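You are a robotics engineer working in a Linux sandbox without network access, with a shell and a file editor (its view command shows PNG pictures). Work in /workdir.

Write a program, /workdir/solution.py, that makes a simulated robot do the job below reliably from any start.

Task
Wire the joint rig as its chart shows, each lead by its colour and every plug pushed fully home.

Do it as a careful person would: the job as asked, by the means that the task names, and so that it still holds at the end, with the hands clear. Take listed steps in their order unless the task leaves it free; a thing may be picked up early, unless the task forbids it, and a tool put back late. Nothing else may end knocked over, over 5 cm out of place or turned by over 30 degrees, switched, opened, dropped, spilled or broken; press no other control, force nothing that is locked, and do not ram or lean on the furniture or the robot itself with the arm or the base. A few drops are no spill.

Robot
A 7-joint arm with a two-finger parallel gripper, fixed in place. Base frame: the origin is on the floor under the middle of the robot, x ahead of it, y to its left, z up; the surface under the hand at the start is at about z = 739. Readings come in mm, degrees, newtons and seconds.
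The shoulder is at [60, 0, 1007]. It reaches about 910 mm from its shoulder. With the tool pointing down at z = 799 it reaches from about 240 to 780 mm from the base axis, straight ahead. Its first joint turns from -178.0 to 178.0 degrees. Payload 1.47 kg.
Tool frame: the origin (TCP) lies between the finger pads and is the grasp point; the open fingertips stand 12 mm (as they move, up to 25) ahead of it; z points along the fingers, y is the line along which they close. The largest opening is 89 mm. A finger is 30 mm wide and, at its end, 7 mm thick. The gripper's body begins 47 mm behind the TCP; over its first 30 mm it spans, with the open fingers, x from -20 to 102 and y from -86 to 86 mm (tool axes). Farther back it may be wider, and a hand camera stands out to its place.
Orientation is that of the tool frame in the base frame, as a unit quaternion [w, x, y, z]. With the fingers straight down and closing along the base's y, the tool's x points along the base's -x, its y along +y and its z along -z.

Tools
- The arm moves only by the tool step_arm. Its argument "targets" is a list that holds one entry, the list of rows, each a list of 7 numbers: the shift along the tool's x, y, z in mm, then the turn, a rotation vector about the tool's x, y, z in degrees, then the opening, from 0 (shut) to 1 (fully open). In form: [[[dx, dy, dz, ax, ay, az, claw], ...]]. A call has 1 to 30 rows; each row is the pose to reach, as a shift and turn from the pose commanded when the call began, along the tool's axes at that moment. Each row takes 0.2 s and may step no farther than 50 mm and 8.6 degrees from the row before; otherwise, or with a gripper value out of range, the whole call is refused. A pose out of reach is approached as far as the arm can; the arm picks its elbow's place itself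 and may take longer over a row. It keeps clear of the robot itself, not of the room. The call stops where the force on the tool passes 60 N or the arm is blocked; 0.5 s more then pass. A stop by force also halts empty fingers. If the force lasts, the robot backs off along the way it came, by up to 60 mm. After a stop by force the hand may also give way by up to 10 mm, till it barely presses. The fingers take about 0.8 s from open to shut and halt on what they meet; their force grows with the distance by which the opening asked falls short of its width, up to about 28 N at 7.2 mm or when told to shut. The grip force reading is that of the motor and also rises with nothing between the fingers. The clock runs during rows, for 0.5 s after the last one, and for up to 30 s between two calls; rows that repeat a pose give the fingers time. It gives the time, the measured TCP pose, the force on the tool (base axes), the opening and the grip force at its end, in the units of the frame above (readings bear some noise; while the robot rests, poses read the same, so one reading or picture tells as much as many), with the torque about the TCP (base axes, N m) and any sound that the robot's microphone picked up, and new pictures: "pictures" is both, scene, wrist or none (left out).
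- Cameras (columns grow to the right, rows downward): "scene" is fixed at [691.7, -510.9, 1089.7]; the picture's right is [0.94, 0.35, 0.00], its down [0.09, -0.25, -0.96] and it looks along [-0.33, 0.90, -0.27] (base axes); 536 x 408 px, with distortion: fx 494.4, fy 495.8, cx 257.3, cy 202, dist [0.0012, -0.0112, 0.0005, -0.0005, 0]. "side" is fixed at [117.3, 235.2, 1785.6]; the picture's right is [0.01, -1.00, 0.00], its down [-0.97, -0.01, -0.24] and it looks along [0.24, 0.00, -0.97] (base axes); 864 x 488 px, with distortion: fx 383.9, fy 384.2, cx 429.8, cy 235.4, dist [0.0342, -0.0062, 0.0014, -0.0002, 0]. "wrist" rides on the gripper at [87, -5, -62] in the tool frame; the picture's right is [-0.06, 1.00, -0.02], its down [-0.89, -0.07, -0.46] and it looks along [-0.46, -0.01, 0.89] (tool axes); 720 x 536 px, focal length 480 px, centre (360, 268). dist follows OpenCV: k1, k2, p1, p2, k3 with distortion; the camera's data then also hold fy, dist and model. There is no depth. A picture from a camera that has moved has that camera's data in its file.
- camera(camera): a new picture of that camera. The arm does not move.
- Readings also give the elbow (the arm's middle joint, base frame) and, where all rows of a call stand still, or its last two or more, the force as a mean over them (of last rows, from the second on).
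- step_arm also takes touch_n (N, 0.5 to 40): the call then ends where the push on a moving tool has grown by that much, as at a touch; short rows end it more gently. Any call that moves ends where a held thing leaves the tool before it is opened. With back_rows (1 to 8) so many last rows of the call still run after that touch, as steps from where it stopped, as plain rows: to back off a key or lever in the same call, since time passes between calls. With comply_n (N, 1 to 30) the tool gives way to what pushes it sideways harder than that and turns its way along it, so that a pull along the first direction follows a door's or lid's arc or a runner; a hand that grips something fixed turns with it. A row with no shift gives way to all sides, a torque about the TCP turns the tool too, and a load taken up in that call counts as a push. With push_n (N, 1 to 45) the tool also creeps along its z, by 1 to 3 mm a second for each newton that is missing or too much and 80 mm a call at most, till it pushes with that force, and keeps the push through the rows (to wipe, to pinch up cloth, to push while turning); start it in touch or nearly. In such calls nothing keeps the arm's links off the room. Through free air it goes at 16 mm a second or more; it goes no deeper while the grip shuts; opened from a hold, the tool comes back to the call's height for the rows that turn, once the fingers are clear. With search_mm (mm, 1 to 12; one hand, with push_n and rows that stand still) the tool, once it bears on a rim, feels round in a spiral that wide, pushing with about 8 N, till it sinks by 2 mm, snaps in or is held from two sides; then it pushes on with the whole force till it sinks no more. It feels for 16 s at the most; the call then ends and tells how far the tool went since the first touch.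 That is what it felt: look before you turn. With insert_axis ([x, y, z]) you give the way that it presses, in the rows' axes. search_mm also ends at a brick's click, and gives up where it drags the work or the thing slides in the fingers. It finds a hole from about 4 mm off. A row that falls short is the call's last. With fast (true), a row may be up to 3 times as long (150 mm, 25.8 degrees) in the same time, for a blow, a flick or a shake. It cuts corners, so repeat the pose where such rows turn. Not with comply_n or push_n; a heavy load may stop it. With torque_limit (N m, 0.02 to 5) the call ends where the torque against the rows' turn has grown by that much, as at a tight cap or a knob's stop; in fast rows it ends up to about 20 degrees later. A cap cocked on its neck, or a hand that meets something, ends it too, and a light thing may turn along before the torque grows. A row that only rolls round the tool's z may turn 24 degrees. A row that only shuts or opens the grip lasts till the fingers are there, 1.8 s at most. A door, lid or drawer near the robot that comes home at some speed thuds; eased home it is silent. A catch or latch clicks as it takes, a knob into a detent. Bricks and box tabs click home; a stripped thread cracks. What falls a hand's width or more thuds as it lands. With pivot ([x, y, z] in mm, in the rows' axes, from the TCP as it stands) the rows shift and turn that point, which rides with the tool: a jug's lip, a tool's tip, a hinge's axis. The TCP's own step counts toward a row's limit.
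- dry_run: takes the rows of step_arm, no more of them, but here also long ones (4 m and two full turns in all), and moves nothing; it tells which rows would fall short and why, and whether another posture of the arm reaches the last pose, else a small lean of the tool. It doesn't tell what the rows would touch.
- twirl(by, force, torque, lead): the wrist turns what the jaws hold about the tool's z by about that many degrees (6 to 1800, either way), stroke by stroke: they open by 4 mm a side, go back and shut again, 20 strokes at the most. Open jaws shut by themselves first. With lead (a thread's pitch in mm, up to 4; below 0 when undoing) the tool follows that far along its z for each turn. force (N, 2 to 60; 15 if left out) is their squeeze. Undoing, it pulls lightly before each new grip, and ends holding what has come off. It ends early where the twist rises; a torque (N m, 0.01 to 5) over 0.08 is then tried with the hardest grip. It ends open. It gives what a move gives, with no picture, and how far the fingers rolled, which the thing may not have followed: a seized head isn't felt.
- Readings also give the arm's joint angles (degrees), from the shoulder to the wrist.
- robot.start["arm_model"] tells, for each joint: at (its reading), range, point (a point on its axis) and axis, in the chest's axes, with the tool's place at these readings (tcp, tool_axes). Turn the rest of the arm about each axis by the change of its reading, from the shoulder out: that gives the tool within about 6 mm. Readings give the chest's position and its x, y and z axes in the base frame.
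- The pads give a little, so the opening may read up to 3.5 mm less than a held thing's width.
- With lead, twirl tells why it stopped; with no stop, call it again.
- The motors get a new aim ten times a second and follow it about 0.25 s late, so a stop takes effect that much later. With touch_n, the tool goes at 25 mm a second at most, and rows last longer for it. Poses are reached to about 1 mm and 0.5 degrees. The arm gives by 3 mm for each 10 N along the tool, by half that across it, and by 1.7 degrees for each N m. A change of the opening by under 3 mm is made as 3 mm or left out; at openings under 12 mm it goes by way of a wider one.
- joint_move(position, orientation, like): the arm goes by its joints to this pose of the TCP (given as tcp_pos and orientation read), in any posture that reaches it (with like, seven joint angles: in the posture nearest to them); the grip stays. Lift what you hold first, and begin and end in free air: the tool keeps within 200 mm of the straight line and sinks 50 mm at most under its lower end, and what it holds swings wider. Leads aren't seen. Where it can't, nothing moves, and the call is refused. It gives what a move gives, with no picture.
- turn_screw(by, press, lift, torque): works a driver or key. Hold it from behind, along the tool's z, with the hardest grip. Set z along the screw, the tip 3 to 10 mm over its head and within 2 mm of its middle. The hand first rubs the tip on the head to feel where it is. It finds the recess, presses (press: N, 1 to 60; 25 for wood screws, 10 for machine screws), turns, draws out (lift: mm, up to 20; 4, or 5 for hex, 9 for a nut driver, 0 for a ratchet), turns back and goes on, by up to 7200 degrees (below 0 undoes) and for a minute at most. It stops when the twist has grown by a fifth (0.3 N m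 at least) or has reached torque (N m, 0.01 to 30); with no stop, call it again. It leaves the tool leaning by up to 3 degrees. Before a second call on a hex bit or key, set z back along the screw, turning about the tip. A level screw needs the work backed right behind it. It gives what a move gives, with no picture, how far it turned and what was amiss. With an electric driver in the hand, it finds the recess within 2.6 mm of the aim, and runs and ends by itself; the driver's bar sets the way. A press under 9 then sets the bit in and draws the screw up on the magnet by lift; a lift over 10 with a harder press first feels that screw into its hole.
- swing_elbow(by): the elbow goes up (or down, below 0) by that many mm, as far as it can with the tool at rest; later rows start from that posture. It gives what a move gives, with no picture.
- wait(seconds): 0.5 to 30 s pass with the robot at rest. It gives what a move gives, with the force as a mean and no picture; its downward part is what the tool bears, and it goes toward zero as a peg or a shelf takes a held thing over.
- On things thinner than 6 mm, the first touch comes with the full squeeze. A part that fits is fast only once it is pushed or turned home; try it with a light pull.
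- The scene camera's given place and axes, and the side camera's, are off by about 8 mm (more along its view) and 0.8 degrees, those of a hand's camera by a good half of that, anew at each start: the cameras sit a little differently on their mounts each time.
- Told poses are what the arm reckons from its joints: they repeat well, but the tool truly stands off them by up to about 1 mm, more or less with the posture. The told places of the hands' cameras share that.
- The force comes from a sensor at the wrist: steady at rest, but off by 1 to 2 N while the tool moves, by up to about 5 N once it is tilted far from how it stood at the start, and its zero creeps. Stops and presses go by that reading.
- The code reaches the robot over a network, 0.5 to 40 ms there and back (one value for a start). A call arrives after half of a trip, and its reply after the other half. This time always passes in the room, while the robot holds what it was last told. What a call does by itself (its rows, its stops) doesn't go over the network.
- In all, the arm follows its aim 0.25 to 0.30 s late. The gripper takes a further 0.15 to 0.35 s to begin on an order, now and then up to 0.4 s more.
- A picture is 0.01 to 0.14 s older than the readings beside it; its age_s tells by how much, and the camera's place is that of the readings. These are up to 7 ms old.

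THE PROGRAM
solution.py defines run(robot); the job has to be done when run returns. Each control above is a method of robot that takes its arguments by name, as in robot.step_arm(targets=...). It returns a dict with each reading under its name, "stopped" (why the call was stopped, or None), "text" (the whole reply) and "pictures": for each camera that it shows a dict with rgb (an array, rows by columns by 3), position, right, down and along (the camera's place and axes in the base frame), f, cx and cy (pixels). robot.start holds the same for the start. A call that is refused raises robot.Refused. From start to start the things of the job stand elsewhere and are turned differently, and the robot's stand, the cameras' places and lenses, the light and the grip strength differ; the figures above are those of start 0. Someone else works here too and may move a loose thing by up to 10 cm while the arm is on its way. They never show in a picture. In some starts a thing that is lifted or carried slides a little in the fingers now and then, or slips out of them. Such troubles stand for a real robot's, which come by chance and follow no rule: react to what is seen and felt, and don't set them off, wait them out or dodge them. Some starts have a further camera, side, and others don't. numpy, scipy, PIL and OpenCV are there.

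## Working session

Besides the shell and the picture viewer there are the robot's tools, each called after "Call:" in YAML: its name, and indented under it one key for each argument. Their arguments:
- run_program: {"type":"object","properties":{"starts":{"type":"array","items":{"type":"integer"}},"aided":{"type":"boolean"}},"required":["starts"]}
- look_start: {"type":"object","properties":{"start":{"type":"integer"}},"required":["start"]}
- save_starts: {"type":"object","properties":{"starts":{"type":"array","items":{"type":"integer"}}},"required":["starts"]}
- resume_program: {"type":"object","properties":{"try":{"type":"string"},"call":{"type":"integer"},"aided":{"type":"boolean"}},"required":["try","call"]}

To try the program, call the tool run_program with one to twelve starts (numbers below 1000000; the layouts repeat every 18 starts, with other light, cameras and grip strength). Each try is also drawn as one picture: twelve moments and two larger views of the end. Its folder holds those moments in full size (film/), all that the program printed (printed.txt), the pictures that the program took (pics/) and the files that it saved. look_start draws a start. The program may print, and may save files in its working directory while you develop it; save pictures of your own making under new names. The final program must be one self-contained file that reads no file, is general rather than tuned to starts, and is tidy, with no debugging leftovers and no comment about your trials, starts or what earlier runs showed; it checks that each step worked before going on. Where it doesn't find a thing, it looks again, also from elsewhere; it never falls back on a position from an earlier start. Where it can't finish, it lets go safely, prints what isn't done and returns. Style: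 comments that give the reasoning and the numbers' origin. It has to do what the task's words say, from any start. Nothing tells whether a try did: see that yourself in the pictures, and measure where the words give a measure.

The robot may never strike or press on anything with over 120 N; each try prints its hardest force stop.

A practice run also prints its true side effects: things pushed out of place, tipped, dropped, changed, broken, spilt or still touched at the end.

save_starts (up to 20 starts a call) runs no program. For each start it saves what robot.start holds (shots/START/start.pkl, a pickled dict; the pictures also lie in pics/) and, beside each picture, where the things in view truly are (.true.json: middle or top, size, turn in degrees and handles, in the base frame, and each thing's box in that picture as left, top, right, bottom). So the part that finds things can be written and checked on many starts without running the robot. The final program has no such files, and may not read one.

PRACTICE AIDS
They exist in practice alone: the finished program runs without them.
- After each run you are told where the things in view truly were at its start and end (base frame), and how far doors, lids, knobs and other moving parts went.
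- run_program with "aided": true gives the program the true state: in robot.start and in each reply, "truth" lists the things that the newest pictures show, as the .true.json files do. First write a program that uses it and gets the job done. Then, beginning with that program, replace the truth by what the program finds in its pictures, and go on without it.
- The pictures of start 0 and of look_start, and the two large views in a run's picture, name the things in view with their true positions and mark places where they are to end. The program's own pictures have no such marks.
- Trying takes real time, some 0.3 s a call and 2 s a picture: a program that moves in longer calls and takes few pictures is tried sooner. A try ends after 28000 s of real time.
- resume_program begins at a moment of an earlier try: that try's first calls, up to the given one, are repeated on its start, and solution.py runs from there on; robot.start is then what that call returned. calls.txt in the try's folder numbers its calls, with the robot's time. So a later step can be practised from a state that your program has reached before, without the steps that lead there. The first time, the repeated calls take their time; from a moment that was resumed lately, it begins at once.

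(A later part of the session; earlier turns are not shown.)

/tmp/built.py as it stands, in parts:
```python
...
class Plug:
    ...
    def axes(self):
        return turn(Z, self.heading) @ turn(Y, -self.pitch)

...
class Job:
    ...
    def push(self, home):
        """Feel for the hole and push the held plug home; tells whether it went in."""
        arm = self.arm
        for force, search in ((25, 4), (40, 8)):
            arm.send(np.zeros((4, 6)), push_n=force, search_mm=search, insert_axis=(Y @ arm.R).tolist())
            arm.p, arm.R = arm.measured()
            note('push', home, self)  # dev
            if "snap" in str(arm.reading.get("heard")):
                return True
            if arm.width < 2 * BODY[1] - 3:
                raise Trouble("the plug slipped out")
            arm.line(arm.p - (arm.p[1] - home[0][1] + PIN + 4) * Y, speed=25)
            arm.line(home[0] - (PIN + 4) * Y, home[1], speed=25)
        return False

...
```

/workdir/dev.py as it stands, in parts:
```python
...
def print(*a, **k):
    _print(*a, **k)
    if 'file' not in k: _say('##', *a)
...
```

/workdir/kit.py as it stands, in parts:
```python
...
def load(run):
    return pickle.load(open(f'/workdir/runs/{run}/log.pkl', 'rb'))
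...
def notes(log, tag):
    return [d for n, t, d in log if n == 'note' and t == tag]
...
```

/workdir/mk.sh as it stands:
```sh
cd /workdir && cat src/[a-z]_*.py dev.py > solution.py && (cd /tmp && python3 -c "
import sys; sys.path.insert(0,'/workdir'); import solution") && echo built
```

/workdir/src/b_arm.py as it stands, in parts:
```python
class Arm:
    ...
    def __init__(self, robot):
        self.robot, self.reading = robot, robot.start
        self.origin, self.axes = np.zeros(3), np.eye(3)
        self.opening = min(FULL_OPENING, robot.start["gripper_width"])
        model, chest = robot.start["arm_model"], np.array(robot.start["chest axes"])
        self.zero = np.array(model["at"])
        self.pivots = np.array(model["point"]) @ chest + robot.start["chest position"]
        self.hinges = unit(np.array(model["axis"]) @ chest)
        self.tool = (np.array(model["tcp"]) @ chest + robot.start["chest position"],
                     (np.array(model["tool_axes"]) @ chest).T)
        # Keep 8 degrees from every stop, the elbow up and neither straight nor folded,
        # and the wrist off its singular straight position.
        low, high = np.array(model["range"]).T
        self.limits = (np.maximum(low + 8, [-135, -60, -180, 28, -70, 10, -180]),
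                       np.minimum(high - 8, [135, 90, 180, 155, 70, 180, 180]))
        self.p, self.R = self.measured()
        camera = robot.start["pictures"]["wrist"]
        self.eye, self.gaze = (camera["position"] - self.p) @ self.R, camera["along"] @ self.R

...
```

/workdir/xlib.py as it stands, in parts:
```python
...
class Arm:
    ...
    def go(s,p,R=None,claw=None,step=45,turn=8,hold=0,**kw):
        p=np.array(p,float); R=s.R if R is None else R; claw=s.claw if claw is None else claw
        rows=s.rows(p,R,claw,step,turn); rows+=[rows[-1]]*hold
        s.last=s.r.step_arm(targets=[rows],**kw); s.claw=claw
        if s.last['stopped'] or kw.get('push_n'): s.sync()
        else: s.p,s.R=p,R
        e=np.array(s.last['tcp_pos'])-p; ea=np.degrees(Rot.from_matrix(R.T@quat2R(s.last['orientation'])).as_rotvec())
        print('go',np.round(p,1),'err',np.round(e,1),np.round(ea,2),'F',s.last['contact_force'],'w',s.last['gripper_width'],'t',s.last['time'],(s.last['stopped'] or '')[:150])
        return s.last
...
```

```bash
cd /workdir && cat src/e_plugs.py src/f_grasp.py kit.py; sh mk.sh
```

```text
@dataclass(eq=False)
class Plug:
    colour: str
    centre: np.ndarray      # of the body
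    heading: float
    pitch: float = 0.0      # nose up
    score: float = 0.0
    covered: float = 0.0    # share of the body that other leads hide

    @property
    def axes(self):
        return turn(Z, self.heading) @ turn(Y, -self.pitch)

    def carry(self, points):
        """Points given in the plug's own frame (x toward the pin), in the rig's frame."""
        return self.centre + points @ self.axes.T


class Sight:
    """A view of the bench, sorted into the leads' colours. `solids` are point sets that hide it."""

    # Probes in a plug's frame: on the body, on the boot, and just clear of its front and flanks.
    INSIDE = block(np.linspace(-14.5, 14.5, 9), np.linspace(-6.5, 6.5, 5), 0)
    TAIL = block(np.linspace(-34, -22, 5), (-1.5, 1.5), 0)
    FRONT = block((18, 20, 23), (-5, -2, 2, 5), 0)
    FLANKS = np.r_[block(np.linspace(-14, 14, 5), (-11.5, -9.5, 9.5, 11.5), 0), block((-25, -20), (-7.5, 7.5), 0)]

    def __init__(self, view, solids):
        self.view = view
        self.seen = np.ones(view.grey.shape, np.float32)
        for solid in solids:
            corners = np.clip(view.pixels(solid), -30000, 30000).astype(np.int32)
            cv2.fillConvexPoly(self.seen, cv2.convexHull(corners), 0)
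        pixels = np.argwhere(self.seen)[::37]
        on_bench = pixels[view.meet(pixels[:, ::-1], np.zeros(3), Z)[:, 1] > -BENCH_DEPTH]
        if len(on_bench) < 100:
            raise Trouble("the bench is not in view")
        white = np.median(view.rgb[tuple(on_bench.T)], axis=0)
        # Closing over 45 mm wipes out even two plugs side by side, but keeps the broad shadows.
        size = int(45 * view.f * -view.R[2, 2] / view.p[2]) | 1
        ground = cv2.morphologyEx(cv2.GaussianBlur(view.grey, (0, 0), 2) * self.seen,
                                  cv2.MORPH_CLOSE, np.ones((size, size)))
        self.strengths = colour_strengths(cv2.GaussianBlur(view.rgb / white, (0, 0), 0.7),
                                          cv2.GaussianBlur(view.grey, (0, 0), 0.7) / (ground + 1))
        self.masks = {colour: (strength > 1) * self.seen for colour, strength in self.strengths.items()}
        # Shadows at the foot of a plug pass for faint black, so only deep black counts as in the way.
        self.solid = {**self.masks, "black": (self.strengths["black"] > 1.7) * self.seen}

    def others(self, colour):
        return sum(mask for other, mask in self.solid.items() if other != colour)

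    @cached_property
    def plugs(self):
        """All plugs in view, taken as lying on the bench. Their edges have to bear the shape out."""
        plugs = []
        for rough in itertools.chain.from_iterable(map(self.plug_shapes, self.masks)):
            fine = fit_plug(rough, [self], (5, 5, 0.01, 15, 0.01))
            plugs.append(replace(fine if fine.score > 0.4 else rough, score=rough.score + 0.4 * fine.score))
        return [plug for plug in plugs if plug.score > 1.3]

    def plug_shapes(self, colour):
        """Patches of one colour that are shaped like a plug with its boot."""
        view, own = self.view, self.masks[colour]
        if not own.any():
            return []
        grid = np.stack(np.meshgrid(np.arange(-450.0, 450) + view.meet(view.centre, np.zeros(3), Z)[0],
                                    np.arange(-BENCH_DEPTH - 50, 35), BODY[2], indexing="ij"), -1)[:, :, 0]

        def footprint(mask):
            """Where the mask holds both at a body's foot and at its top, which undoes the slant."""
            return np.minimum(view.sample(mask, grid - 6 * Z), view.sample(mask, grid + 6 * Z))

        plain, level = footprint(own), view.sample(self.solid[colour], grid)
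        likely = footprint(np.maximum(own, 0.7 * cv2.dilate(self.others(colour) + 1 - self.seen, None).clip(0, 1)))
        cells = np.argwhere((cv2.blur(likely, (11, 11)) > 0.7) & (cv2.blur(plain, (21, 21)) > 0.3))
        cells = cells[((cells >= 40) & (cells < np.array(plain.shape) - 40)).all(1)]
        if not len(cells):
            return []

        def share(image, probes, heading):
            at = cells[:, None] + (probes @ turn(Z, heading).T)[:, :2].round().astype(int)
            return image[at[..., 0], at[..., 1]].mean(1)

        headings = np.arange(-90, 270, 5)
        scores = np.array([share(likely, self.INSIDE, h) + 0.4 * share(level, self.TAIL, h)
                           - 0.3 * share(plain, self.FRONT, h) - 0.4 * share(plain, self.FLANKS, h)
                           for h in headings])
        found = []
        while scores.max() > 1.05:      # a plug that lies free scores up to 1.4
            best, cell = np.unravel_index(scores.argmax(), scores.shape)
            plug = Plug(colour, grid[tuple(cells[cell])], headings[best], score=scores.max())
            plug.covered = view.sample(self.others(colour), plug.carry(self.INSIDE + BODY * Z)[None]).mean()
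            found.append(plug)
            offsets = (grid[tuple(cells.T)] - plug.centre) @ plug.axes
            scores[:, (np.abs(offsets) < BODY + 6).all(1)] = 0
        return found

    def edges(self, plug, reach):
        """Pair points on the body's outline with the sharpest edge within `reach` mm of each.

        Gives the points (plug frame), the edges' pixels, normals scaled so that a miss comes
        out in mm, and weights for the edges' contrast.
        """
        view = self.view
        # The body is a box with edges rounded by 3 mm.
        skin = (block(*np.c_[3 - BODY, BODY - 3])[:, None] + 3 * unit(block(*[(-3, -1, 1, 3)] * 3))).reshape(-1, 3)
        outline = skin[cv2.convexHull(view.pixels(plug.carry(skin)).astype(np.float32), returnPoints=False)[:, 0]]
        outline = np.r_[outline, outline[:1]]
        run = np.r_[0, np.linalg.norm(np.diff(view.pixels(plug.carry(outline)), axis=0), axis=1).cumsum()]
        stations = np.linspace(0, run[-1], 80, endpoint=False)
        points = np.column_stack([np.interp(stations, run, column) for column in outline.T])
        pixels = view.pixels(plug.carry(points))
        normals = unit(np.roll(pixels, -1, axis=0) - np.roll(pixels, 1, axis=0))[:, ::-1] * [1, -1]
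        scale = view.f / ((plug.centre - view.p) @ view.R[:, 2])
        steps = np.arange(-reach * scale, reach * scale, 0.25)
        probes = (pixels[:, None] + steps[:, None] * normals[:, None]).astype(np.float32)
        profile, seen = (cv2.remap(image, probes, None, cv2.INTER_LINEAR)
                         for image in (self.strengths[plug.colour], self.seen))
        fall = -4 * ndimage.gaussian_filter1d(profile, 2, axis=1, order=1, mode="nearest")
        weights = np.clip(fall.max(1) / 0.15 - 0.5, 0, 1) * seen.min(1)
        return points, pixels + steps[fall.argmax(1), None] * normals, normals / scale, weights

    def cable(self, plug):
        """Follow the cable back from the boot for up to 100 mm: (point, heading toward the plug)."""
        trail = cv2.GaussianBlur(np.maximum(self.masks[plug.colour], 0.5 * self.others(plug.colour)), (0, 0), 2)
        at, heading, path = plug.carry(-(BODY[0] + BOOT) * X), plug.heading, []
        for _ in range(20):
            options = heading + np.arange(-21, 22, 3)
            probes = at - np.array([ahead(h) for h in options])[:, None] * np.arange(3, 15)[:, None]
            fits = self.view.sample(trail, probes).mean(1) - 0.002 * np.abs(options - heading)
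            if fits.max() < 0.3:
                break
            heading = options[fits.argmax()]
            at = at - 5 * ahead(heading)
            at[2] = max(CABLE / 2, at[2] - 0.7)     # it sags to the bench within 40 mm
            path.append((at, heading))
        return path

    def clutter(self, plug):
        """The mask of all leads, without this plug and the first stretch of its cable."""
        view, mask = self.view, sum(self.solid.values())
        for part in PLUG_PARTS:
            corners = view.pixels(plug.carry(block(*(part + [-1.5, 1.5])))).astype(np.int32)
            cv2.fillConvexPoly(mask, cv2.convexHull(corners), 0)
        cable = np.array([plug.centre] + [at for at, _ in self.cable(plug)])
        width = int(2 * CABLE * view.f / np.linalg.norm(plug.centre - view.p))
        return cv2.polylines(mask, [view.pixels(cable).astype(np.int32)], False, 0, width)

    def gap(self, colour, socket):
        """How far the plug in a socket stands out from home, or None if there is none.

        From the front and above, the body's lower back edge shows against the bench.
        That is where the colour narrows from the body's 16 mm to the boot's 10 at most.
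        """
        gaps = np.arange(-8, PIN + 6, 0.25)
        edge = socket - (2 * BODY[0] - 0.9) * Y - (BODY[2] - 0.9) * Z      # 0.9 mm for its rounding
        probes = edge - gaps[:, None, None] * Y + np.arange(-14, 14, 0.5)[:, None] * X
        wide = gaps[0.5 * self.view.sample(self.solid[colour], probes).sum(1) > 12.5]
        return wide.max() if len(wide) > 8 and -4 < wide.max() < PIN else None


def fit_plug(plug, sights, slack):
    """Fit a plug's outline to the pictures; `slack` is how far x, y, z, heading and pitch may be off.

    The score of the result is the share of its outline that lies on an edge.
    """
    def moved(x):
        return replace(plug, centre=plug.centre + x[:3], heading=plug.heading + x[3], pitch=plug.pitch + x[4])

    def miss(x, pairs):
        # Blur makes a dark thing's edges look up to 0.5 mm tighter; x[5] takes that up.
        return np.concatenate([0.5 * x / slack] + [
            weights * (((sight.view.pixels(moved(x).carry(points)) - pixels) * normals).sum(1) + x[5])
            for sight, (points, pixels, normals, weights) in zip(sights, pairs)])

    x, slack = np.zeros(6), np.r_[slack, 0.5]
    for reach in (4, 3, 2, 2):
        pairs = [sight.edges(moved(x), reach) for sight in sights]
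        x = least_squares(miss, x, args=(pairs,), loss="cauchy", f_scale=reach / 5, x_scale=slack, ftol=1e-4).x
    sharp = np.concatenate([weights > 0 for *_, weights in pairs])
    return replace(moved(x), score=np.mean(sharp & (np.abs(miss(x, pairs)[6:]) < 0.7)))


@dataclass
class Grasp:
    spot: np.ndarray        # midway between the fingertips, at the height of their lowest corner
    heading: float          # of the hand
    tilt: float
    opening: float
    on_body: bool           # else on the cable, which serves only to move the plug elsewhere
    facing: int             # 1 with the camera behind the plug, -1 with it in front
    cost: float
    side: int = 0
    direct: bool = False    # the plug can go into its socket in this grasp

    @property
    def pose(self):
        R = hand_axes(self.heading, self.tilt)
        return self.spot + FINGER_HALF * abs(R[2, 0]) * Z - TIP * R[:, 2], R

    def seated(self, plug, socket, p=None):
        """The hand's pose with the plug home, if it was gripped with the TCP at p."""
        planned, R = self.pose
        # The closing fingers centre the plug and square it up; only its pitch stays as it was.
        held = (plug.centre - (planned if p is None else p)) @ R * [1, 0, 1]
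        level = hand_axes(90, self.tilt - plug.pitch)
        return socket - BODY[0] * Y - level @ held, level


@cache
def hand_points(opening):
    """The hand as points in the tool frame, close enough that no part of a plug fits between them."""
    return np.concatenate([block(*(np.linspace(low, high, 2 + int((high - low) / (6 if zs[1] > 0 else 14)))
                                   for low, high in (xs, ys, zs))) for xs, ys, zs in hand_parts(opening)])


def clearance(pose, opening, plugs):
    """How much room the hand has to the modules and to these plugs as it comes down to a pose."""
    points = pose[0] + hand_points(opening) @ pose[1].T
    gaps = [front - points[points[:, 2] < top + 3, 1].max(initial=-999)
            for front, top in ((-2, MODULE_HEIGHT), (28, KNOB_HEIGHT))]
    for plug in plugs:
        local = (points[points[:, 2] < plug.centre[2] + 30] - plug.centre) @ plug.axes
        for part in PLUG_PARTS:
            low = local[local[:, 2] < part[2, 1] + 1, :2]
            gaps.append(np.maximum(part[:2, 0] - low, low - part[:2, 1]).max(1).min(initial=999))
    return min(gaps)


def grasp_options(plug, sight):
    """Ways to take hold of a plug, each with a cost for how far it departs from the usual one.

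    Usually the fingertips go 8 mm behind the body's middle, which keeps them 9 mm off the module
    with the plug home, and the hand leans back by 8 degrees, away from the knobs. More lean gives
    more reach. A hand that is askew needs a wider opening, and turns the plug as it shuts.
    """
    tilts = {8: 0, 16: 0.3, 25: 0.7}
    facings = {1: 0, -1: 1}
    for back, opening, tilt, askew, facing in itertools.product((8, 5, 12, 17), (27, 21.5), tilts,
                                                                (0, 15, -15), facings):
        lean = np.clip(tilt + facing * plug.pitch, -5, 27)      # beyond that the camera nears the bench
        spot = plug.carry(-back * X) - (BODY[2] - 1) * Z
        cost = (abs(back - 8) / 8 + 0.4 * (opening < 25) + abs(askew) / 15 + 6 * (plug.covered > 0.08)
                + tilts[tilt] + facings[facing])
        yield Grasp(np.maximum(spot, [-np.inf, -np.inf, 1]), plug.heading + askew + 90 * (1 - facing), lean,
                    opening + abs(askew) / 2, True, facing, cost)
    for (k, (at, heading)), tilt, askew, facing in itertools.product(
            enumerate(sight.cable(plug)[1::2]), tilts, (0, 25, -25, 45, -45), facings):
        cost = 1 + 0.25 * k + abs(askew) / 40 + tilts[tilt] + facings[facing]
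        yield Grasp(np.r_[at[:2], 0.5], heading + askew + 90 * (1 - facing), tilt - 8,
                    18 + 0.6 * abs(askew), False, facing, cost)


def clear_grasps(plug, sight, others):
    """The grasps that the hand has room for. Tight ones and cables under the fingers cost more."""
    others = [other for other in others if np.linalg.norm(other.centre - plug.centre) < 230]
    clutter = sight.clutter(plug)
    for grasp in grasp_options(plug, sight):
        room = clearance(grasp.pose, grasp.opening, others)
        if room > 0.7:
            across = grasp.opening / 2 + 8
            swept = block(np.linspace(-FINGER_HALF, FINGER_HALF, 13), np.linspace(-across, across, 17), 3)
            area = 4 * FINGER_HALF * across * sight.view.sample(
                clutter, (grasp.spot + swept @ turn(Z, grasp.heading).T)[None]).mean()
            # On the body the fingers can stay above a cable; on the cable they would pinch both.
            cables = area / (2 * FINGER_HALF * CABLE)
            yield replace(grasp, cost=grasp.cost + max(0, 3.5 - room) / 3 + cables * (1 if grasp.on_body else 3))


import pickle, cv2, numpy as np, glob, os
np.set_printoptions(precision=2, suppress=True, linewidth=200)
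def build(*parts):
    g = {'__name__': 'kit'}
    src = ''.join(open(p).read() for p in (parts or sorted(glob.glob('/workdir/src/[a-y]_*.py'))))
    open('/tmp/built.py','w').write(src)
    exec(compile(src, '/tmp/built.py', 'exec'), g)
    return g
def load(run):
    return pickle.load(open(f'/workdir/runs/{run}/log.pkl', 'rb'))
def pic(reply):
    p = dict(reply['pictures']['wrist']); p['rgb'] = cv2.imdecode(np.frombuffer(p['rgb'], np.uint8), cv2.IMREAD_UNCHANGED); return p
def shots(log):
    """(index, picture, reply, tag)"""
    out = []
    for i, (n, kw, r) in enumerate(log):
        if n != 'note' and r.get('pictures', {}).get('wrist'):
            tag = log[i + 1][1] if i + 1 < len(log) and log[i + 1][0] == 'note' else None
            out.append((i, pic(r), r, tag))
    return out
def notes(log, tag):
    return [d for n, t, d in log if n == 'note' and t == tag]
DATA = ['012_start8','012_start17'] + [f'013_start{n}' for n in (3,4,5,12,15,21,56,60006)]
def true_plugs(truth, origin, axes):
    """(colour, centre of whole, heading mod 180, tilt)"""
    out = []
    for t in truth:
        if t['name'].endswith('plug'):
            out.append((t['name'].split()[0], (np.array(t['centre']) - origin) @ axes, (t['yaw'] + 90 - np.degrees(np.arctan2(axes[1, 0], axes[0, 0])) + 90) % 360 - 90, t.get('tilt'), t['size'][2]))
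    return out
def sights_of(G, run, tags=None):
    from scipy.spatial.transform import Rotation
    log=load(run); mount,origin,axes,marks=notes(log,'rig')[0]
    for i,p,r,tag in shots(log):
        if tags and tag not in tags and i not in tags: continue
        v=G['View'](p); v.place(mount,origin,axes)
        tp=(np.array(r['tcp_pos'])-origin)@axes; tR=axes.T@Rotation.from_quat(np.roll(r['orientation'],-1)).as_matrix()
        solids=[tp+G['block'](*b)@tR.T for b in G['hand_parts'](r['gripper_width'])[:6]]+[G['block']((x-50,x+50),(-1,110),(0,142)) for x in marks if abs(x-v.p[0])<600]
        s=G['Sight'](v,solids); s.tp,s.tR,s.tag,s.i=tp,tR,tag,i
        s.T=[(c,at-(L-32)/2*G['ahead'](h),h) for c,at,h,_,L in true_plugs(r.get('truth') or [],origin,axes)]
        yield s
built
```

Call:
run_program:
  starts: [3,8]
  aided: true

```text
start 3: the program ran to its end; ended at 1223 s after 536 calls; force stops 3, the hardest at 96 N; side effects: none; picture: runs/014_start3/film.png
truly, at the start (base frame, mm): black lead middle [88.0, 591.0, 740.0]; black plug middle [59.0, 685.0, 744.0], turned -29.0 degrees; black plug middle [131.0, 727.0, 744.0], turned -4.0 degrees; yellow lead middle [191.0, 502.0, 740.0]; yellow plug middle [239.0, 622.0, 744.0], turned -40.0 degrees; yellow plug middle [283.0, 581.0, 744.0], turned -27.0 degrees; blue lead middle [283.0, 369.0, 742.0]; blue plug middle [314.0, 462.0, 744.0], turned -15.0 degrees; blue plug middle [395.0, 441.0, 744.0], turned -14.0 degrees; orange lead middle [336.0, 167.0, 736.0]; orange plug middle [404.0, 296.0, 744.0], turned -38.0 degrees; orange plug middle [430.0, 208.0, 745.0], turned -24.0 degrees; green lead middle [303.0, 271.0, 740.0]; green plug middle [265.0, 381.0, 745.0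], turned 10.0 degrees; green plug middle [403.0, 385.0, 744.0], turned -31.0 degrees
truly, at the end (base frame, mm): black lead middle [131.0, 575.0, 749.0]; black plug middle [54.0, 699.0, 744.0], turned -7.0 degrees; black plug middle [269.0, 659.0, 776.0], turned -43.0 degrees; yellow lead middle [180.0, 583.0, 757.0]; yellow plug middle [211.0, 716.0, 776.0], turned -42.0 degrees; yellow plug middle [309.0, 625.0, 776.0], turned -43.0 degrees; blue lead middle [316.0, 486.0, 759.0]; blue plug middle [385.0, 554.0, 777.0], turned -43.0 degrees; blue plug middle [444.0, 500.0, 777.0], turned -43.0 degrees; orange lead middle [459.0, 335.0, 765.0]; orange plug middle [484.0, 462.0, 776.0], turned -40.0 degrees; orange plug middle [542.0, 406.0, 777.0], turned -40.0 degrees; green lead middle [527.0, 262.0, 758.0]; green plug middle [583.0, 371.0, 777.0], turned -42.0 degrees; green plug middle [643.0, 317.0, 776.0], turned -42.0 degrees
Trying again: stopped in row 13: the force on the tool changed by as much as was asked; the commanded pose now lies on the row's line, as far along as the tool got
Trying again: the force on the tool passed its limit at 96 N (the readings are from after the stop); the commanded pose is now the measured one
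Trying again: the force on the tool passed its limit at 87 N (the readings are from after the stop); the commanded pose is now the measured one
Trying again: stopped in row 12: the force on the tool changed by as much as was asked; the commanded pose now lies on the row's line, as far along as the tool got
Trying again: something is under the fingers
END seated [1, 2, 3, 5, 6, 7, 8, 9, 10]
real 1181 s, cpu 93 s, calls 536

start 8: the program ran to its end; ended at 740 s after 387 calls; force stops 4, the hardest at 97 N; side effects: none; picture: runs/014_start8/film.png
truly, at the start (base frame, mm): black lead middle [-60.0, 508.0, 745.0]; black plug middle [56.0, 531.0, 749.0], turned -102.0 degrees; black plug middle [59.0, 496.0, 749.0], turned -72.0 degrees; yellow lead middle [146.0, 428.0, 745.0]; yellow plug middle [215.0, 531.0, 749.0], turned -48.0 degrees; yellow plug middle [237.0, 507.0, 749.0], turned -33.0 degrees; blue lead middle [267.0, 306.0, 745.0]; blue plug middle [341.0, 406.0, 749.0], turned -49.0 degrees; blue plug middle [350.0, 388.0, 749.0], turned -31.0 degrees; orange lead middle [391.0, 170.0, 745.0]; orange plug middle [520.0, 203.0, 749.0], turned -94.0 degrees; orange plug middle [505.0, 122.0, 749.0], turned -92.0 degrees; green lead middle [311.0, 185.0, 746.0]; green plug middle [363.0, 305.0, 749.0], turned -37.0 degrees; green plug middle [384.0, 265.0, 749.0], turned -3.0 degrees
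truly, at the end (base frame, mm): black lead middle [71.0, 555.0, 762.0]; black plug middle [69.0, 699.0, 781.0], turned -38.0 degrees; black plug middle [211.0, 586.0, 781.0], turned -39.0 degrees; yellow lead middle [126.0, 506.0, 762.0]; yellow plug middle [148.0, 639.0, 781.0], turned -38.0 degrees; yellow plug middle [253.0, 555.0, 781.0], turned -39.0 degrees; blue lead middle [292.0, 372.0, 762.0]; blue plug middle [334.0, 490.0, 781.0], turned -39.0 degrees; blue plug middle [397.0, 440.0, 781.0], turned -38.0 degrees; orange lead middle [438.0, 272.0, 762.0]; orange plug middle [439.0, 406.0, 781.0], turned -36.0 degrees; orange plug middle [502.0, 355.0, 782.0], turned -36.0 degrees; green lead middle [489.0, 219.0, 754.0]; green plug middle [545.0, 322.0, 781.0], turned -38.0 degrees; green plug middle [484.0, 329.0, 750.0], turned 9.0 degrees
Trying again: something is under the fingers
REFUSED 269 joint_move it found no way there; nothing moved
Trying again: stopped in row 9: the force on the tool changed by as much as was asked; the commanded pose now lies on the row's line, as far along as the tool got
Trying again: the force on the tool passed its limit at 97 N (the readings are from after the stop); the commanded pose is now the measured one
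Trying again: the force on the tool passed its limit at 76 N (the readings are from after the stop); the commanded pose is now the measured one
Trying again: something is under the fingers
Trying again: something is under the fingers
Trying again: stopped in row 6: the force on the tool changed by as much as was asked; the commanded pose now lies on the row's line, as far along as the tool got
END seated [0, 1, 2, 3, 5, 6, 7, 8, 9]
real 670 s, cpu 54 s, calls 387
```

```bash
cd /workdir && cat runs/014_start3/trace.txt | cut -c1-170; echo; cat runs/014_start8/trace.txt | cut -c1-170
```

```text
  26    39s rig shoulder (473.3 -637.6 230.4) yaw 47 scatter 0.35
  38    62s survey 10 of 10 log 43
  38    62s choice orange (606.8 -239.9 8.0) h109 p-0 s1.78 c0.00 -> 8 body h109 t8 o27 f1 side1 cost0.0 direct
  45    78s   hover orange (607.0 -240.2 8.0) h108 p-0 s1.74 c0.00 body h108 t8 o27 f1 side1 cost0.0 direct
  49    87s   took w16.0 dz0.3
  54   119s   push (0.5 -4.1 0.5) None None
  57   127s   push (0.2 10.4 -1.1) snap 
  67   140s survey 9 of 9 log 78
  67   140s choice yellow (246.1 -65.4 8.0) h108 p-0 s1.76 c0.00 -> 3 body h108 t8 o27 f1 side-1 cost0.0 direct
  72   155s   hover yellow (246.4 -65.5 8.0) h107 p-0 s1.75 c0.00 body h107 t8 o27 f1 side-1 cost0.0 direct
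  75   162s   took w16.0 dz0.0
  79   172s   push (-0.6 1.3 0.8) snap 
  89   187s survey 8 of 8 log 105
  89   187s choice yellow (180.3 -60.1 8.0) h85 p-0 s1.75 c0.00 -> 1 body h85 t8 o27 f1 side-1 cost0.0 direct
  95   199s   hover yellow (180.5 -60.4 8.0) h85 p-0 s1.76 c0.00 body h85 t8 o27 f1 side-1 cost0.0 direct
  98   206s   took w16.0 dz0.0
 102   217s   push (-0.7 0.8 0.7) snap 
 112   230s survey 7 of 7 log 133
 112   230s choice blue (350.6 -131.8 8.0) h118 p-0 s1.71 c0.00 -> 5 body h118 t8 o27 f1 side1 cost0.0 direct
 117   246s   hover blue (350.9 -132.1 8.0) h118 p-0 s1.74 c0.00 body h118 t8 o27 f1 side1 cost0.0 direct
 120   253s   took w16.0 dz0.0
 124   265s   push (-0.4 1.3 1.1) snap 
 135   283s survey 6 of 6 log 161
 135   283s choice blue (427.5 -90.3 8.0) h94 p-0 s1.75 c0.00 -> 6 body h94 t8 o27 f1 side-1 cost0.4 direct
 140   298s   hover blue (427.2 -90.5 8.0) h93 p-0 s1.75 c0.00 body h93 t8 o27 f1 side-1 cost0.4 direct
 143   305s   took w16.0 dz0.0
 147   315s   push (-0.2 1.5 0.9) snap 
 157   332s survey 5 of 5 log 188
 157   332s choice black (10.2 -138.8 8.0) h104 p-0 s1.70 c0.00 -> 0 body h104 t16 o27 f1 side-1 cost0.3 direct
 162   341s   hover black (10.0 -138.6 8.0) h104 p-0 s1.73 c0.00 body h104 t16 o27 f1 side-1 cost0.3 direct
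 165   348s   took w16.0 dz0.0
 169   374s   push (1.0 -2.1 -0.0) None None
 172   394s   push (1.5 -3.8 0.2) None None
 189   422s survey 5 of 5 log 226
 189   422s choice black (36.1 -44.4 8.0) h120 p-0 s1.68 c0.00 -> 2 body h120 t16 o27 f1 side-1 cost0.3 direct
 195   433s   hover black (36.0 -44.3 8.0) h119 p-0 s1.69 c0.00 body h119 t16 o27 f1 side-1 cost0.3 direct
 198   440s   took w16.0 dz0.0
 203   458s   push (-0.4 1.5 0.9) snap 
 213   475s survey 4 of 4 log 255
 213   475s choice black (-5.3 -123.7 8.0) h123 p-0 s1.69 c0.00 -> 0 body h123 t16 o27 f1 side-1 cost0.3 direct
 219   488s   hover black (-4.7 -124.0 8.0) h123 p-0 s1.71 c0.00 body h123 t16 o27 f1 side-1 cost0.3 direct
 222   498s   took w16.0 dz0.0
 226   523s   push (-0.5 -3.4 0.8) None None
 229   544s   push (0.8 -2.8 2.5) None None
 246   572s survey 4 of 4 log 294
 246   572s choice black (-2.2 -124.3 8.0) h123 p-0 s1.71 c0.00 -> 0 body h123 t16 o27 f1 side-1 cost0.3 direct
 252   584s   hover black (-1.8 -124.7 8.0) h123 p-0 s1.73 c0.00 body h123 t16 o27 f1 side-1 cost0.3 direct
 255   593s   took w16.0 dz0.0
 259   618s   push (0.2 -2.5 2.2) None None
 262   631s   push (-0.5 -4.6 1.4) None None
 278   655s survey 4 of 4 log 332
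 278   655s choice black (-0.9 -126.0 8.0) h123 p-0 s1.70 c0.00 -> 0 body h123 t16 o27 f1 side-1 cost0.3 direct
 284   668s   hover black (-0.6 -126.1 8.0) h123 p-0 s1.73 c0.00 body h123 t16 o27 f1 side-1 cost0.3 direct
 287   677s   took w16.0 dz0.0
 291   702s   push (0.1 -1.4 1.7) None None
 294   724s   push (-1.6 -7.4 3.5) None None
 312   751s survey 4 of 4 log 372
 312   751s choice orange (488.1 -140.3 8.0) h112 p-0 s1.70 c0.03 -> 7 CABLE h121 t0 o18 f1 side1 cost4.0 RELOCATE
 317   766s   hover orange (487.7 -139.9 7.6) h113 p-6 s0.87 c0.00 CABLE h116 t0 o18 f1 side1 cost4.2 RELOCATE
 320   774s   took w3.5 dz0.0
 335   801s survey 4 of 4 log 399
 335   801s choice black (-2.5 -127.9 8.0) h124 p-0 s1.68 c0.00 -> 0 body h124 t16 o27 f1 side-1 cost0.3 direct
 340   816s   hover black (-2.0 -127.4 8.0) h124 p-0 s1.76 c0.00 body h124 t16 o27 f1 side-1 cost0.3 direct
 343   826s   took w16.0 dz0.0
 347   851s   push (-0.4 -2.0 1.3) None None
 350   864s   push (-0.4 -4.5 0.6) None None
 366   889s survey 4 of 4 log 436
 366   889s choice green (465.9 -128.7 8.0) h106 p-0 s1.69 c0.00 -> 10 CABLE h100 t0 o18 f1 side1 cost4.0 RELOCATE
 371   904s   hover green (466.2 -128.5 8.0) h106 p-0 s1.73 c0.00 CABLE h97 t0 o18 f1 side1 cost4.0 RELOCATE
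 375   912s   took w3.2 dz1.1
 392   949s survey 4 of 4 log 466
 392   949s choice orange (483.8 -89.6 8.0) h109 p-0 s1.77 c0.00 -> 7 body h109 t8 o27 f1 side1 cost0.0 direct
 398   963s   hover orange (484.2 -89.6 8.0) h109 p-0 s1.75 c0.00 body h109 t8 o27 f1 side1 cost0.0 direct
 401   971s   took w16.0 dz0.0
 405   981s   push (-0.4 1.0 0.8) snap 
 415   999s survey 3 of 3 log 494
 415   999s choice green (686.9 -131.6 8.0) h87 p-0 s1.63 c0.00 -> 10 body h87 t8 o27 f1 side1 cost0.0 direct
 421  1011s   hover green (687.4 -131.9 8.0) h87 p-0 s1.75 c0.00 body h87 t8 o27 f1 side1 cost0.0 direct
 424  1018s   took w16.0 dz0.0
 428  1029s   push (0.0 1.3 0.8) snap 
 438  1043s survey 2 of 2 log 522
 438  1043s choice green (470.9 -164.9 8.0) h171 p-0 s1.49 c0.24 -> 9 CABLE h165 t0 o18 f1 side1 cost4.0 RELOCATE
 444  1056s   hover green (471.1 -165.1 8.0) h171 p-0 s1.60 c0.25 CABLE h168 t0 o18 f1 side1 cost4.0 RELOCATE
 447  1062s   took w3.5 dz0.0
 450  1070s ## Trying again: stopped in row 13: the force on the tool changed by as much as was asked; the commanded pose now lies on the row's line, as far along as the 
 454  1076s ## Trying again: the force on the tool passed its limit at 96 N (the readings are from after the stop); the commanded pose is now the measured one
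 458  1082s ## Trying again: the force on the tool passed its limit at 87 N (the readings are from after the stop); the commanded pose is now the measured one
 467  1096s survey 2 of 2 log 555
 467  1096s choice green (561.6 -114.0 8.0) h145 p-0 s1.50 c0.12 -> 9 CABLE h139 t0 o18 f1 side1 cost4.0 RELOCATE
 473  1106s   hover green (561.4 -114.3 8.0) h145 p-0 s1.73 c0.00 body h145 t8 o27 f1 side1 cost0.0 direct
 479  1114s   hover green (561.7 -114.2 8.0) h145 p-0 s1.71 c0.00 body h145 t8 o27 f1 side1 cost0.0 direct
 483  1126s   took w17.2 dz4.8
 484  1130s ## Trying again: stopped in row 12: the force on the tool changed by as much as was asked; the commanded pose now lies on the row's line, as far along as the 
 494  1144s survey 2 of 2 log 587
 494  1144s choice green (558.2 -99.7 8.0) h142 p-0 s1.58 c0.00 -> 9 body h142 t8 o22 f1 side1 cost0.8 direct
 500  1155s   hover green (559.0 -100.4 8.0) h142 p-0 s1.73 c0.00 body h142 t8 o27 f1 side1 cost0.0 direct
 503  1161s ## Trying again: something is under the fingers
 513  1177s survey 2 of 2 log 609
 513  1177s choice green (562.1 -96.2 8.0) h138 p0 s1.55 c0.00 -> 9 body h138 t8 o27 f1 side1 cost0.0 direct
 519  1188s   hover green (562.5 -96.9 8.0) h138 p-0 s1.69 c0.00 body h138 t8 o27 f1 side1 cost0.0 direct
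 522  1196s   took w16.0 dz0.0
 526  1209s   push (0.5 0.4 1.3) snap 
 536  1223s survey 1 of 1 log 637
 536  1223s choice black (-2.0 -131.0 8.0) h126 p-0 s1.68 c0.00 -> 0 body h126 t16 o27 f1 side-1 cost0.3 direct
 536  1223s ## END seated [1, 2, 3, 5, 6, 7, 8, 9, 10]
 536  1223s ## real 1181 s, cpu 93 s, calls 536

  22    34s rig shoulder (428.7 -563.8 225.3) yaw 51 scatter 0.48
  35    56s survey 10 of 10 log 40
  35    56s choice orange (656.9 -121.5 8.0) h34 p-0 s1.77 c0.00 -> 7 body h34 t8 o27 f1 side-1 cost0.0 direct
  41    67s   hover orange (656.0 -122.2 8.0) h35 p-0 s1.76 c0.00 body h35 t8 o27 f1 side-1 cost0.0 direct
  44    74s   took w15.9 dz0.0
  49    92s   push (-0.4 0.9 1.2) snap 
  59   107s survey 9 of 9 log 69
  59   107s choice orange (692.8 -190.9 8.0) h13 p-0 s1.75 c0.00 -> 8 body h13 t8 o27 f1 side-1 cost0.0 direct
  65   119s   hover orange (691.8 -191.1 8.0) h13 p-0 s1.71 c0.00 body h13 t8 o27 f1 side-1 cost0.0 direct
  68   126s   took w15.9 dz0.0
  73   143s   push (-0.2 0.6 0.6) snap 
  85   160s survey 8 of 8 log 100
  85   160s choice black (90.4 -152.8 8.0) h26 p-0 s1.67 c0.00 -> 0 body h26 t8 o27 f1 side-1 cost0.0 direct
  90   170s   hover black (90.1 -153.1 8.0) h26 p-0 s1.74 c0.00 body h26 t8 o27 f1 side-1 cost0.0 direct
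  93   176s   took w15.9 dz0.0
  97   190s   push (-0.9 0.7 0.9) snap 
 107   206s survey 6 of 7 log 127
 107   206s choice black (123.3 -175.9 8.0) h28 p-0 s1.67 c0.00 -> 2 body h28 t8 o27 f1 side-1 cost0.0 direct
 113   217s   hover black (122.7 -176.4 8.0) h28 p-0 s1.74 c0.00 body h28 t8 o27 f1 side-1 cost0.0 direct
 116   224s   took w15.9 dz0.0
 120   238s   push (-0.6 0.6 1.0) snap 
 130   254s survey 5 of 6 log 155
 130   254s choice green (439.8 -159.6 8.0) h87 p-0 s1.66 c0.00 -> 9 body h87 t8 o27 f1 side1 cost1.7 direct
 135   270s   hover green (439.4 -159.9 8.0) h89 p-0 s1.71 c0.01 body h89 t8 o27 f1 side1 cost1.9 direct
 138   276s ## Trying again: something is under the fingers
 148   291s survey 5 of 6 log 176
 148   291s choice yellow (217.9 -58.4 8.0) h81 p-0 s1.76 c0.00 -> 1 body h81 t16 o22 f1 side-1 cost1.0 direct
 153   306s   hover yellow (218.0 -59.1 8.0) h81 p-0 s1.76 c0.00 body h81 t16 o22 f1 side-1 cost1.4 direct
 156   313s   took w15.9 dz0.0
 160   328s   push (-1.1 0.9 1.0) snap 
 170   342s survey 5 of 5 log 203
 170   342s choice yellow (250.6 -55.9 8.0) h68 p-0 s1.76 c0.02 -> 3 body h68 t8 o27 f1 side-1 cost0.0 direct
 176   353s   hover yellow (249.9 -56.6 8.0) h68 p-0 s1.75 c0.00 body h68 t8 o27 f1 side-1 cost0.0 direct
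 179   360s   took w15.9 dz0.0
 184   371s   push (-0.4 0.6 0.9) snap 
 194   385s survey 4 of 4 log 232
 194   385s choice blue (395.1 -77.7 8.0) h80 p-0 s1.64 c0.00 -> 5 CABLE h74 t0 o18 f1 side-1 cost4.5 RELOCATE
 199   397s   hover blue (394.5 -78.3 8.0) h80 p-0 s1.70 c0.00 CABLE h77 t8 o18 f1 side-1 cost4.4 RELOCATE
 202   404s   took w3.6 dz0.0
 217   429s survey 4 of 4 log 259
 217   429s choice blue (417.6 -85.4 8.0) h94 p-0 s1.75 c0.00 -> 6 body h94 t8 o27 f1 side1 cost0.0 direct
 223   445s   hover blue (417.2 -86.3 8.0) h94 p-0 s1.75 c0.00 body h94 t8 o27 f1 side1 cost0.0 direct
 226   452s   took w15.9 dz0.0
 230   462s   push (-0.4 0.2 0.6) snap 
 241   480s survey 3 of 3 log 288
 241   480s choice blue (308.3 -90.6 8.0) h118 p-0 s1.74 c0.00 -> 5 body h118 t8 o27 f1 side1 cost0.0 direct
 246   491s   hover blue (308.2 -91.3 8.0) h118 p-0 s1.73 c0.00 body h118 t8 o27 f1 side1 cost0.0 direct
 249   497s   took w15.9 dz0.0
 253   508s   push (-0.5 -0.1 0.6) snap 
 264   524s survey 2 of 2 log 316
 264   524s choice green (438.9 -158.4 8.0) h84 p-0 s1.70 c0.00 -> 9 body h84 t8 o22 f1 side1 cost1.6 direct
 269   533s ## REFUSED 269 joint_move it found no way there; nothing moved
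 272   536s   hover green (438.3 -159.2 8.0) h85 p-0 s1.75 c0.00 body h85 t8 o22 f1 side1 cost1.3 direct
 275   543s   took w15.9 dz0.0
 280   563s   push (0.1 0.3 1.0) snap 
 292   577s survey 1 of 1 log 349
 292   577s choice green (512.4 -114.2 8.0) h196 p-0 s1.69 c0.00 -> 10 body h196 t8 o27 f1 side1 cost0.0 direct
 298   590s   hover green (511.9 -114.1 8.0) h196 p-0 s1.66 c0.00 body h196 t8 o27 f1 side1 cost0.0 direct
 301   597s   took w15.9 dz0.0
 305   608s ## Trying again: stopped in row 9: the force on the tool changed by as much as was asked; the commanded pose now lies on the row's line, as far along as the t
 309   612s ## Trying again: the force on the tool passed its limit at 97 N (the readings are from after the stop); the commanded pose is now the measured one
 313   619s ## Trying again: the force on the tool passed its limit at 76 N (the readings are from after the stop); the commanded pose is now the measured one
 323   635s survey 1 of 1 log 384
 323   635s choice green (557.8 -49.2 8.0) h150 p-0 s1.64 c0.00 -> 10 body h135 t25 o29 f1 side1 cost2.6 direct
 330   646s   hover green (556.8 -49.3 8.0) h150 p-0 s1.72 c0.00 body h135 t25 o29 f1 side1 cost2.7 direct
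 333   651s ## Trying again: something is under the fingers
 344   667s survey 1 of 1 log 408
 344   667s choice green (558.4 -49.3 8.0) h151 p-0 s1.63 c0.03 -> 10 body h136 t25 o29 f1 side1 cost2.9 direct
 350   679s   hover green (556.7 -49.5 8.0) h150 p-0 s1.74 c0.00 body h135 t25 o29 f1 side1 cost2.6 direct
 353   684s ## Trying again: something is under the fingers
 364   701s survey 1 of 1 log 431
 364   701s choice green (558.1 -49.0 8.0) h151 p-0 s1.63 c0.08 -> 10 body h136 t25 o29 f1 side1 cost3.2 direct
 371   714s   hover green (557.1 -49.4 8.0) h150 p-0 s1.73 c0.00 body h135 t25 o29 f1 side1 cost2.7 direct
 375   722s   took w17.1 dz7.0
 376   723s ## Trying again: stopped in row 6: the force on the tool changed by as much as was asked; the commanded pose now lies on the row's line, as far along as the t
 387   740s survey 1 of 1 log 458
 387   740s choice green (559.5 -44.3 8.0) h138 p-0 s1.58 c0.11 -> 10 CABLE h141 t0 o18 f1 side1 cost5.3 RELOCATE
 387   740s ## END seated [0, 1, 2, 3, 5, 6, 7, 8, 9]
 387   740s ## real 670 s, cpu 54 s, calls 387
```

```bash
cd /workdir && cat > dump.py <<'E'
import sys
from kit import *
from scipy.spatial.transform import Rotation
run=sys.argv[1]; a,b=int(sys.argv[2]),int(sys.argv[3]); full=len(sys.argv)>4
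log=load(run); mount,origin,axes,marks=notes(log,'rig')[0]
n=0
for name,kw,r in log[1:]:
    if name=='note': continue
    n+=1
    if a<=n<=b:
        if 'refused' in r: print(n,name,'REFUSED',kw); continue
        p=(np.array(r['tcp_pos'])-origin)@axes-[min(marks),0,0]; R=axes.T@Rotation.from_quat(np.roll(r['orientation'],-1)).as_matrix()
        o={k:v for k,v in kw.items() if k not in('targets','position','orientation','like','insert_axis')}
        print(n,'%.0fs'%r['time'],name[:4],len(kw['targets'][0]) if 'targets' in kw else '',o,'p',p.round(1),'h%.0f'%np.degrees(np.arctan2(-R[1,0],-R[0,0])),'F',(np.array(r['contact_force'])@axes).round(1),'w%.1f'%r['gripper_width'],r.get('heard') or '',(str(r['stopped'])[:300 if full else 50] if r['stopped'] else ''))
        if full and 'push_n' in kw: print('     ',r['text'][:600].replace('\n',' | '))
E
python3 dump.py 014_start3 49 58 f; python3 dump.py 014_start3 165 173 f; python3 dump.py 014_start3 446 460; python3 dump.py 014_start8 300 315
```

```text
49 87s step 1 {} p [ 610.8 -250.5   27.7] h108 F [-0.1  0.4  0.3] w16.0  
50 89s step 8 {'touch_n': 5.0} p [ 610.8 -250.8   60.3] h108 F [-0.2  0.4 -0.1] w16.0  
51 94s step 21 {'touch_n': 5.0} p [ 581.2 -158.6   59.3] h99 F [-0.2  0.2 -0.2] w16.0  
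52 99s step 21 {'touch_n': 5.0} p [553.  -67.8  59. ] h90 F [-0.6 -0.  -0.1] w16.0  
53 100s step 6 {'touch_n': 5.0} p [553.2 -46.5  59.8] h90 F [-0.2  0.1  0. ] w16.0  
54 119s step 4 {'push_n': 25, 'search_mm': 4} p [553.3 -31.1  60.2] h90 F [-0.9 -9.7  1.3] w16.0  
      time: 118.6 | tcp_pos: [529.6, 392.2, 796.7] | orientation: [0.053, -0.402, 0.914, 0.033] | contact_force: [-7.2, -6.5, 1.3] | mean force: [-5.84, -4.6, 0.64] | wrist_torque: [-0.13, 0.11, 0.03] | gripper_width: 16.0 | grasp_force: 27.6 | joint angles: [47.2, 34.9, -8.9, 100.1, 11.2, 38.9, 164.4] | elbow: [208.9, 148.8, 1218.1] | joints allow a turn about the tool's z of: [30.0, -360.0] | the tool went since the first touch: [1.7, 1.3, 0.1] | chest position: [-0.1, -0.2, 1006.9] | chest axes: [[1.0, 0.0, 0.0002], [0.0, 1.0, 0.0002], [-0.0002, -0.0002, 1.0]]
55 120s step 4 {} p [553.1 -40.5  61. ] h90 F [-0.6  0.4 -0.2] w16.0  
56 121s step 2 {} p [553.1 -45.   59.9] h90 F [-0.3  0.3 -0.3] w16.0  
57 127s step 4 {'push_n': 40, 'search_mm': 8} p [553.  -16.6  58.6] h90 F [-1.7 -7.1  2.9] w16.0 snap stopped in row 4: it sank and bears again, or is held from two sides; the commanded pose is now the measured one
      time: 127.1 | tcp_pos: [539.2, 403.1, 795.1] | orientation: [-0.02, -0.402, 0.915, -0.005] | contact_force: [-6.1, -4.1, 2.9] | mean force: [-11.73, -11.19, 2.89] | wrist_torque: [0.21, -0.4, -0.07] | gripper_width: 16.0 | grasp_force: 27.7 | joint angles: [47.8, 43.6, -10.4, 83.1, 8.7, 56.4, 167.7] | elbow: [228.0, 171.0, 1184.2] | joints allow a turn about the tool's z of: [20.0, -360.0] | the tool went since the first touch: [11.6, 12.3, -0.7] | chest position: [-0.0, -0.1, 1006.9] | chest axes: [[1.0, 0.0001, 0.0002], [-0.0001, 1.0, 0.0001], [-0.0002, -0.0001, 1.0]] | heard: snap | stopped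 in row 4: it sank and bears a
58 129s step 1 {} p [553.1 -16.5  58.7] h90 F [-0.3  0.7 -0.3] w26.0  
165 348s step 1 {} p [  13.2 -151.7   28.1] h104 F [-0.2  0.5  0. ] w16.0  
166 350s step 8 {'touch_n': 5.0} p [  13.2 -151.9   60.4] h104 F [-0.1  0.2 -0.6] w16.0  
167 355s step 19 {'touch_n': 5.0} p [ -0.7 -64.   60. ] h90 F [-0.1  0.3 -0.3] w16.0  
168 356s step 5 {'touch_n': 5.0} p [ -0.9 -48.   59.8] h90 F [ 0.   0.4 -0.4] w16.0  
169 374s step 4 {'push_n': 25, 'search_mm': 4} p [  1.  -31.6  60.1] h90 F [-3.7 -5.3 -1.2] w16.0  
      time: 374.0 | tcp_pos: [122.8, 765.7, 796.6] | orientation: [0.115, -0.399, 0.907, 0.074] | contact_force: [-6.3, -1.4, -1.2] | mean force: [-5.69, -4.39, -0.18] | wrist_torque: [-0.09, 0.14, 0.1] | gripper_width: 16.0 | grasp_force: 27.9 | joint angles: [90.4, 67.1, -7.2, 45.1, -1.9, 54.6, -138.3] | elbow: [64.9, 289.9, 1072.9] | joints allow a turn about the tool's z of: [330.0, -40.0] | the tool went since the first touch: [3.9, 2.6, 0.1] | chest position: [-0.0, 0.0, 1006.9] | chest axes: [[1.0, 0.0, 0.0001], [0.0, 1.0, 0.0], [-0.0001, 0.0, 1.0]]
170 376s step 5 {} p [  6.  -43.   61.4] h89 F [ 0.   0.4 -0.2] w16.5  
171 377s step 3 {} p [  0.3 -47.6  60.4] h90 F [-0.1  0.2 -0.5] w16.5  
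172 394s step 4 {'push_n': 40, 'search_mm': 8} p [  1.5 -33.3  60.3] h90 F [-4.1 -5.5 -1.6] w16.0  
      time: 394.5 | tcp_pos: [122.0, 764.1, 796.8] | orientation: [0.113, -0.401, 0.906, 0.073] | contact_force: [-6.7, -1.3, -1.6] | mean force: [-5.78, -4.75, -1.13] | wrist_torque: [-0.13, 0.19, 0.13] | gripper_width: 16.0 | grasp_force: 28.5 | joint angles: [89.6, 66.3, -5.2, 46.2, -4.0, 54.3, -137.7] | elbow: [66.8, 288.9, 1077.1] | out of reach, approached as far as the arm can: row 4 (row 4: the arm is stretched; short by 0.0 mm and 0.0 degrees) | joints allow a turn about the tool's z of: [330.0, -40.0] | the tool went since the first touch: [3.0, 1.0, 0.4] | chest position: [-0.0, 0.0, 1006.9] | chest axes: [[1.0, 0.0
173 396s step 4 {} p [  6.5 -42.7  61.7] h90 F [ 0.   0.1 -0.4] w16.0  
446 1061s step 15 {'touch_n': 3} p [ 509.7 -171.7   25.4] h167 F [ 0.5  1.1 -0.4] w18.0  
447 1062s step 1 {} p [ 509.7 -171.7   25.4] h167 F [0.3 1.3 0. ] w3.5  
448 1064s step 9 {'touch_n': 5.0} p [ 543.9 -179.5   31.5] h167 F [-0.   2.4 -0.3] w3.2  
449 1067s step 11 {'touch_n': 5.0} p [ 543.9 -179.3   80.1] h167 F [ 0.8  2.1 -1. ] w3.2  
450 1070s step 14 {'touch_n': 5.0} p [ 596.7 -165.7   80.6] h101 F [-0.7  3.1 -0.9] w3.5  stopped in row 13: the force on the tool changed b
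451 1072s step 1 {} p [ 596.2 -165.3   80.8] h101 F [-1.3  3.6 -1.1] w13.2  
452 1074s step 5 {} p [ 574.  -147.4  168.5] h103 F [-3.3 11.4 -9.9] w13.2  stopped in row 5: the force on the tool passed its
453 1075s step 3 {} p [ 568.8 -143.6  189. ] h104 F [ -6.5  23.1 -26.1] w13.5  
454 1076s join  {} p [ 572.1 -146.3  189.9] h104 F [ -7.2  27.8 -26.6] w13.5  the force on the tool passed its limit at 96 N (th
455 1079s step 1 {} p [ 567.6 -144.   180.4] h104 F [-0.5  3.5 -3.4] w23.5  
456 1080s step 2 {} p [ 567.8 -145.9  194.4] h106 F [ -8.3  25.9 -30.1] w23.5  
457 1081s step 2 {} p [ 566.9 -145.8  197.3] h106 F [ -9.1  28.8 -34.4] w23.5  
458 1082s join  {} p [ 575.9 -150.8  207.8] h105 F [2.  1.3 2.8] w23.5  the force on the tool passed its limit at 87 N (th
459 1083s step 1 {} p [ 571.1 -151.6  202.3] h105 F [ 0.2  0.8 -0.4] w33.5  
460 1085s join  {} p [ 690.6 -238.6  329.7] h90 F [ 0.8  0.9 -0.8] w33.5  
300 596s step 15 {'touch_n': 3} p [ 521.5 -109.7   27.4] h-164 F [-0.2  0.3 -0.7] w26.4  
301 597s step 1 {} p [ 521.5 -109.7   27.4] h-164 F [-0.2  0.3 -0.5] w15.9  
302 600s step 13 {'touch_n': 5.0} p [ 522.1 -110.2   83. ] h-164 F [-0.2  0.5 -0.7] w15.9  
303 601s step 4 {'touch_n': 5.0} p [ 521.8 -124.1   82.8] h-164 F [-0.4  0.6 -0.9] w15.9  
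304 606s step 18 {'touch_n': 5.0} p [ 603.5 -124.    82.6] h143 F [-1.5  1.1 -0.8] w15.9  
305 608s step 18 {'touch_n': 5.0} p [ 634.5 -123.2   82.5] h122 F [-2.5  2.1 -0.9] w15.9  stopped in row 9: the force on the tool changed by
306 609s step 1 {} p [ 633.5 -122.9   82.5] h122 F [-3.   2.1 -0.9] w25.5  
307 610s step 5 {} p [ 609.  -117.6  174.6] h123 F [-29.3  26.4 -38.8] w23.7  
308 611s step 2 {} p [ 596.9 -116.4  173.9] h124 F [-8.6  8.6 -5.2] w24.9  stopped in row 2: the force on the tool passed its
309 612s join  {} p [ 594.4 -126.7  176.2] h119 F [-11.7  13.3 -16.7] w21.3  the force on the tool passed its limit at 97 N (th
310 615s step 1 {} p [ 590.4 -126.2  169.8] h119 F [-1.6  2.2 -2.6] w30.9  
311 616s step 2 {} p [ 585.2 -123.9  189. ] h120 F [-18.9  25.2 -37.6] w29.1  
312 618s step 2 {} p [ 576.2 -123.7  186.8] h120 F [-6.   8.5 -7.1] w31.2  stopped in row 2: the force on the tool passed its
313 619s join  {} p [ 579.4 -126.4  183.8] h118 F [ -7.   10.3 -13.9] w27.9  the force on the tool passed its limit at 76 N (th
314 622s step 1 {} p [ 578.  -125.1  179.5] h118 F [-1.3  2.1 -2.5] w37.5  
315 622s step 2 {} p [ 585.4 -130.1  208.6] h117 F [ 0.2  0.5 -0.5] w37.5  
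```

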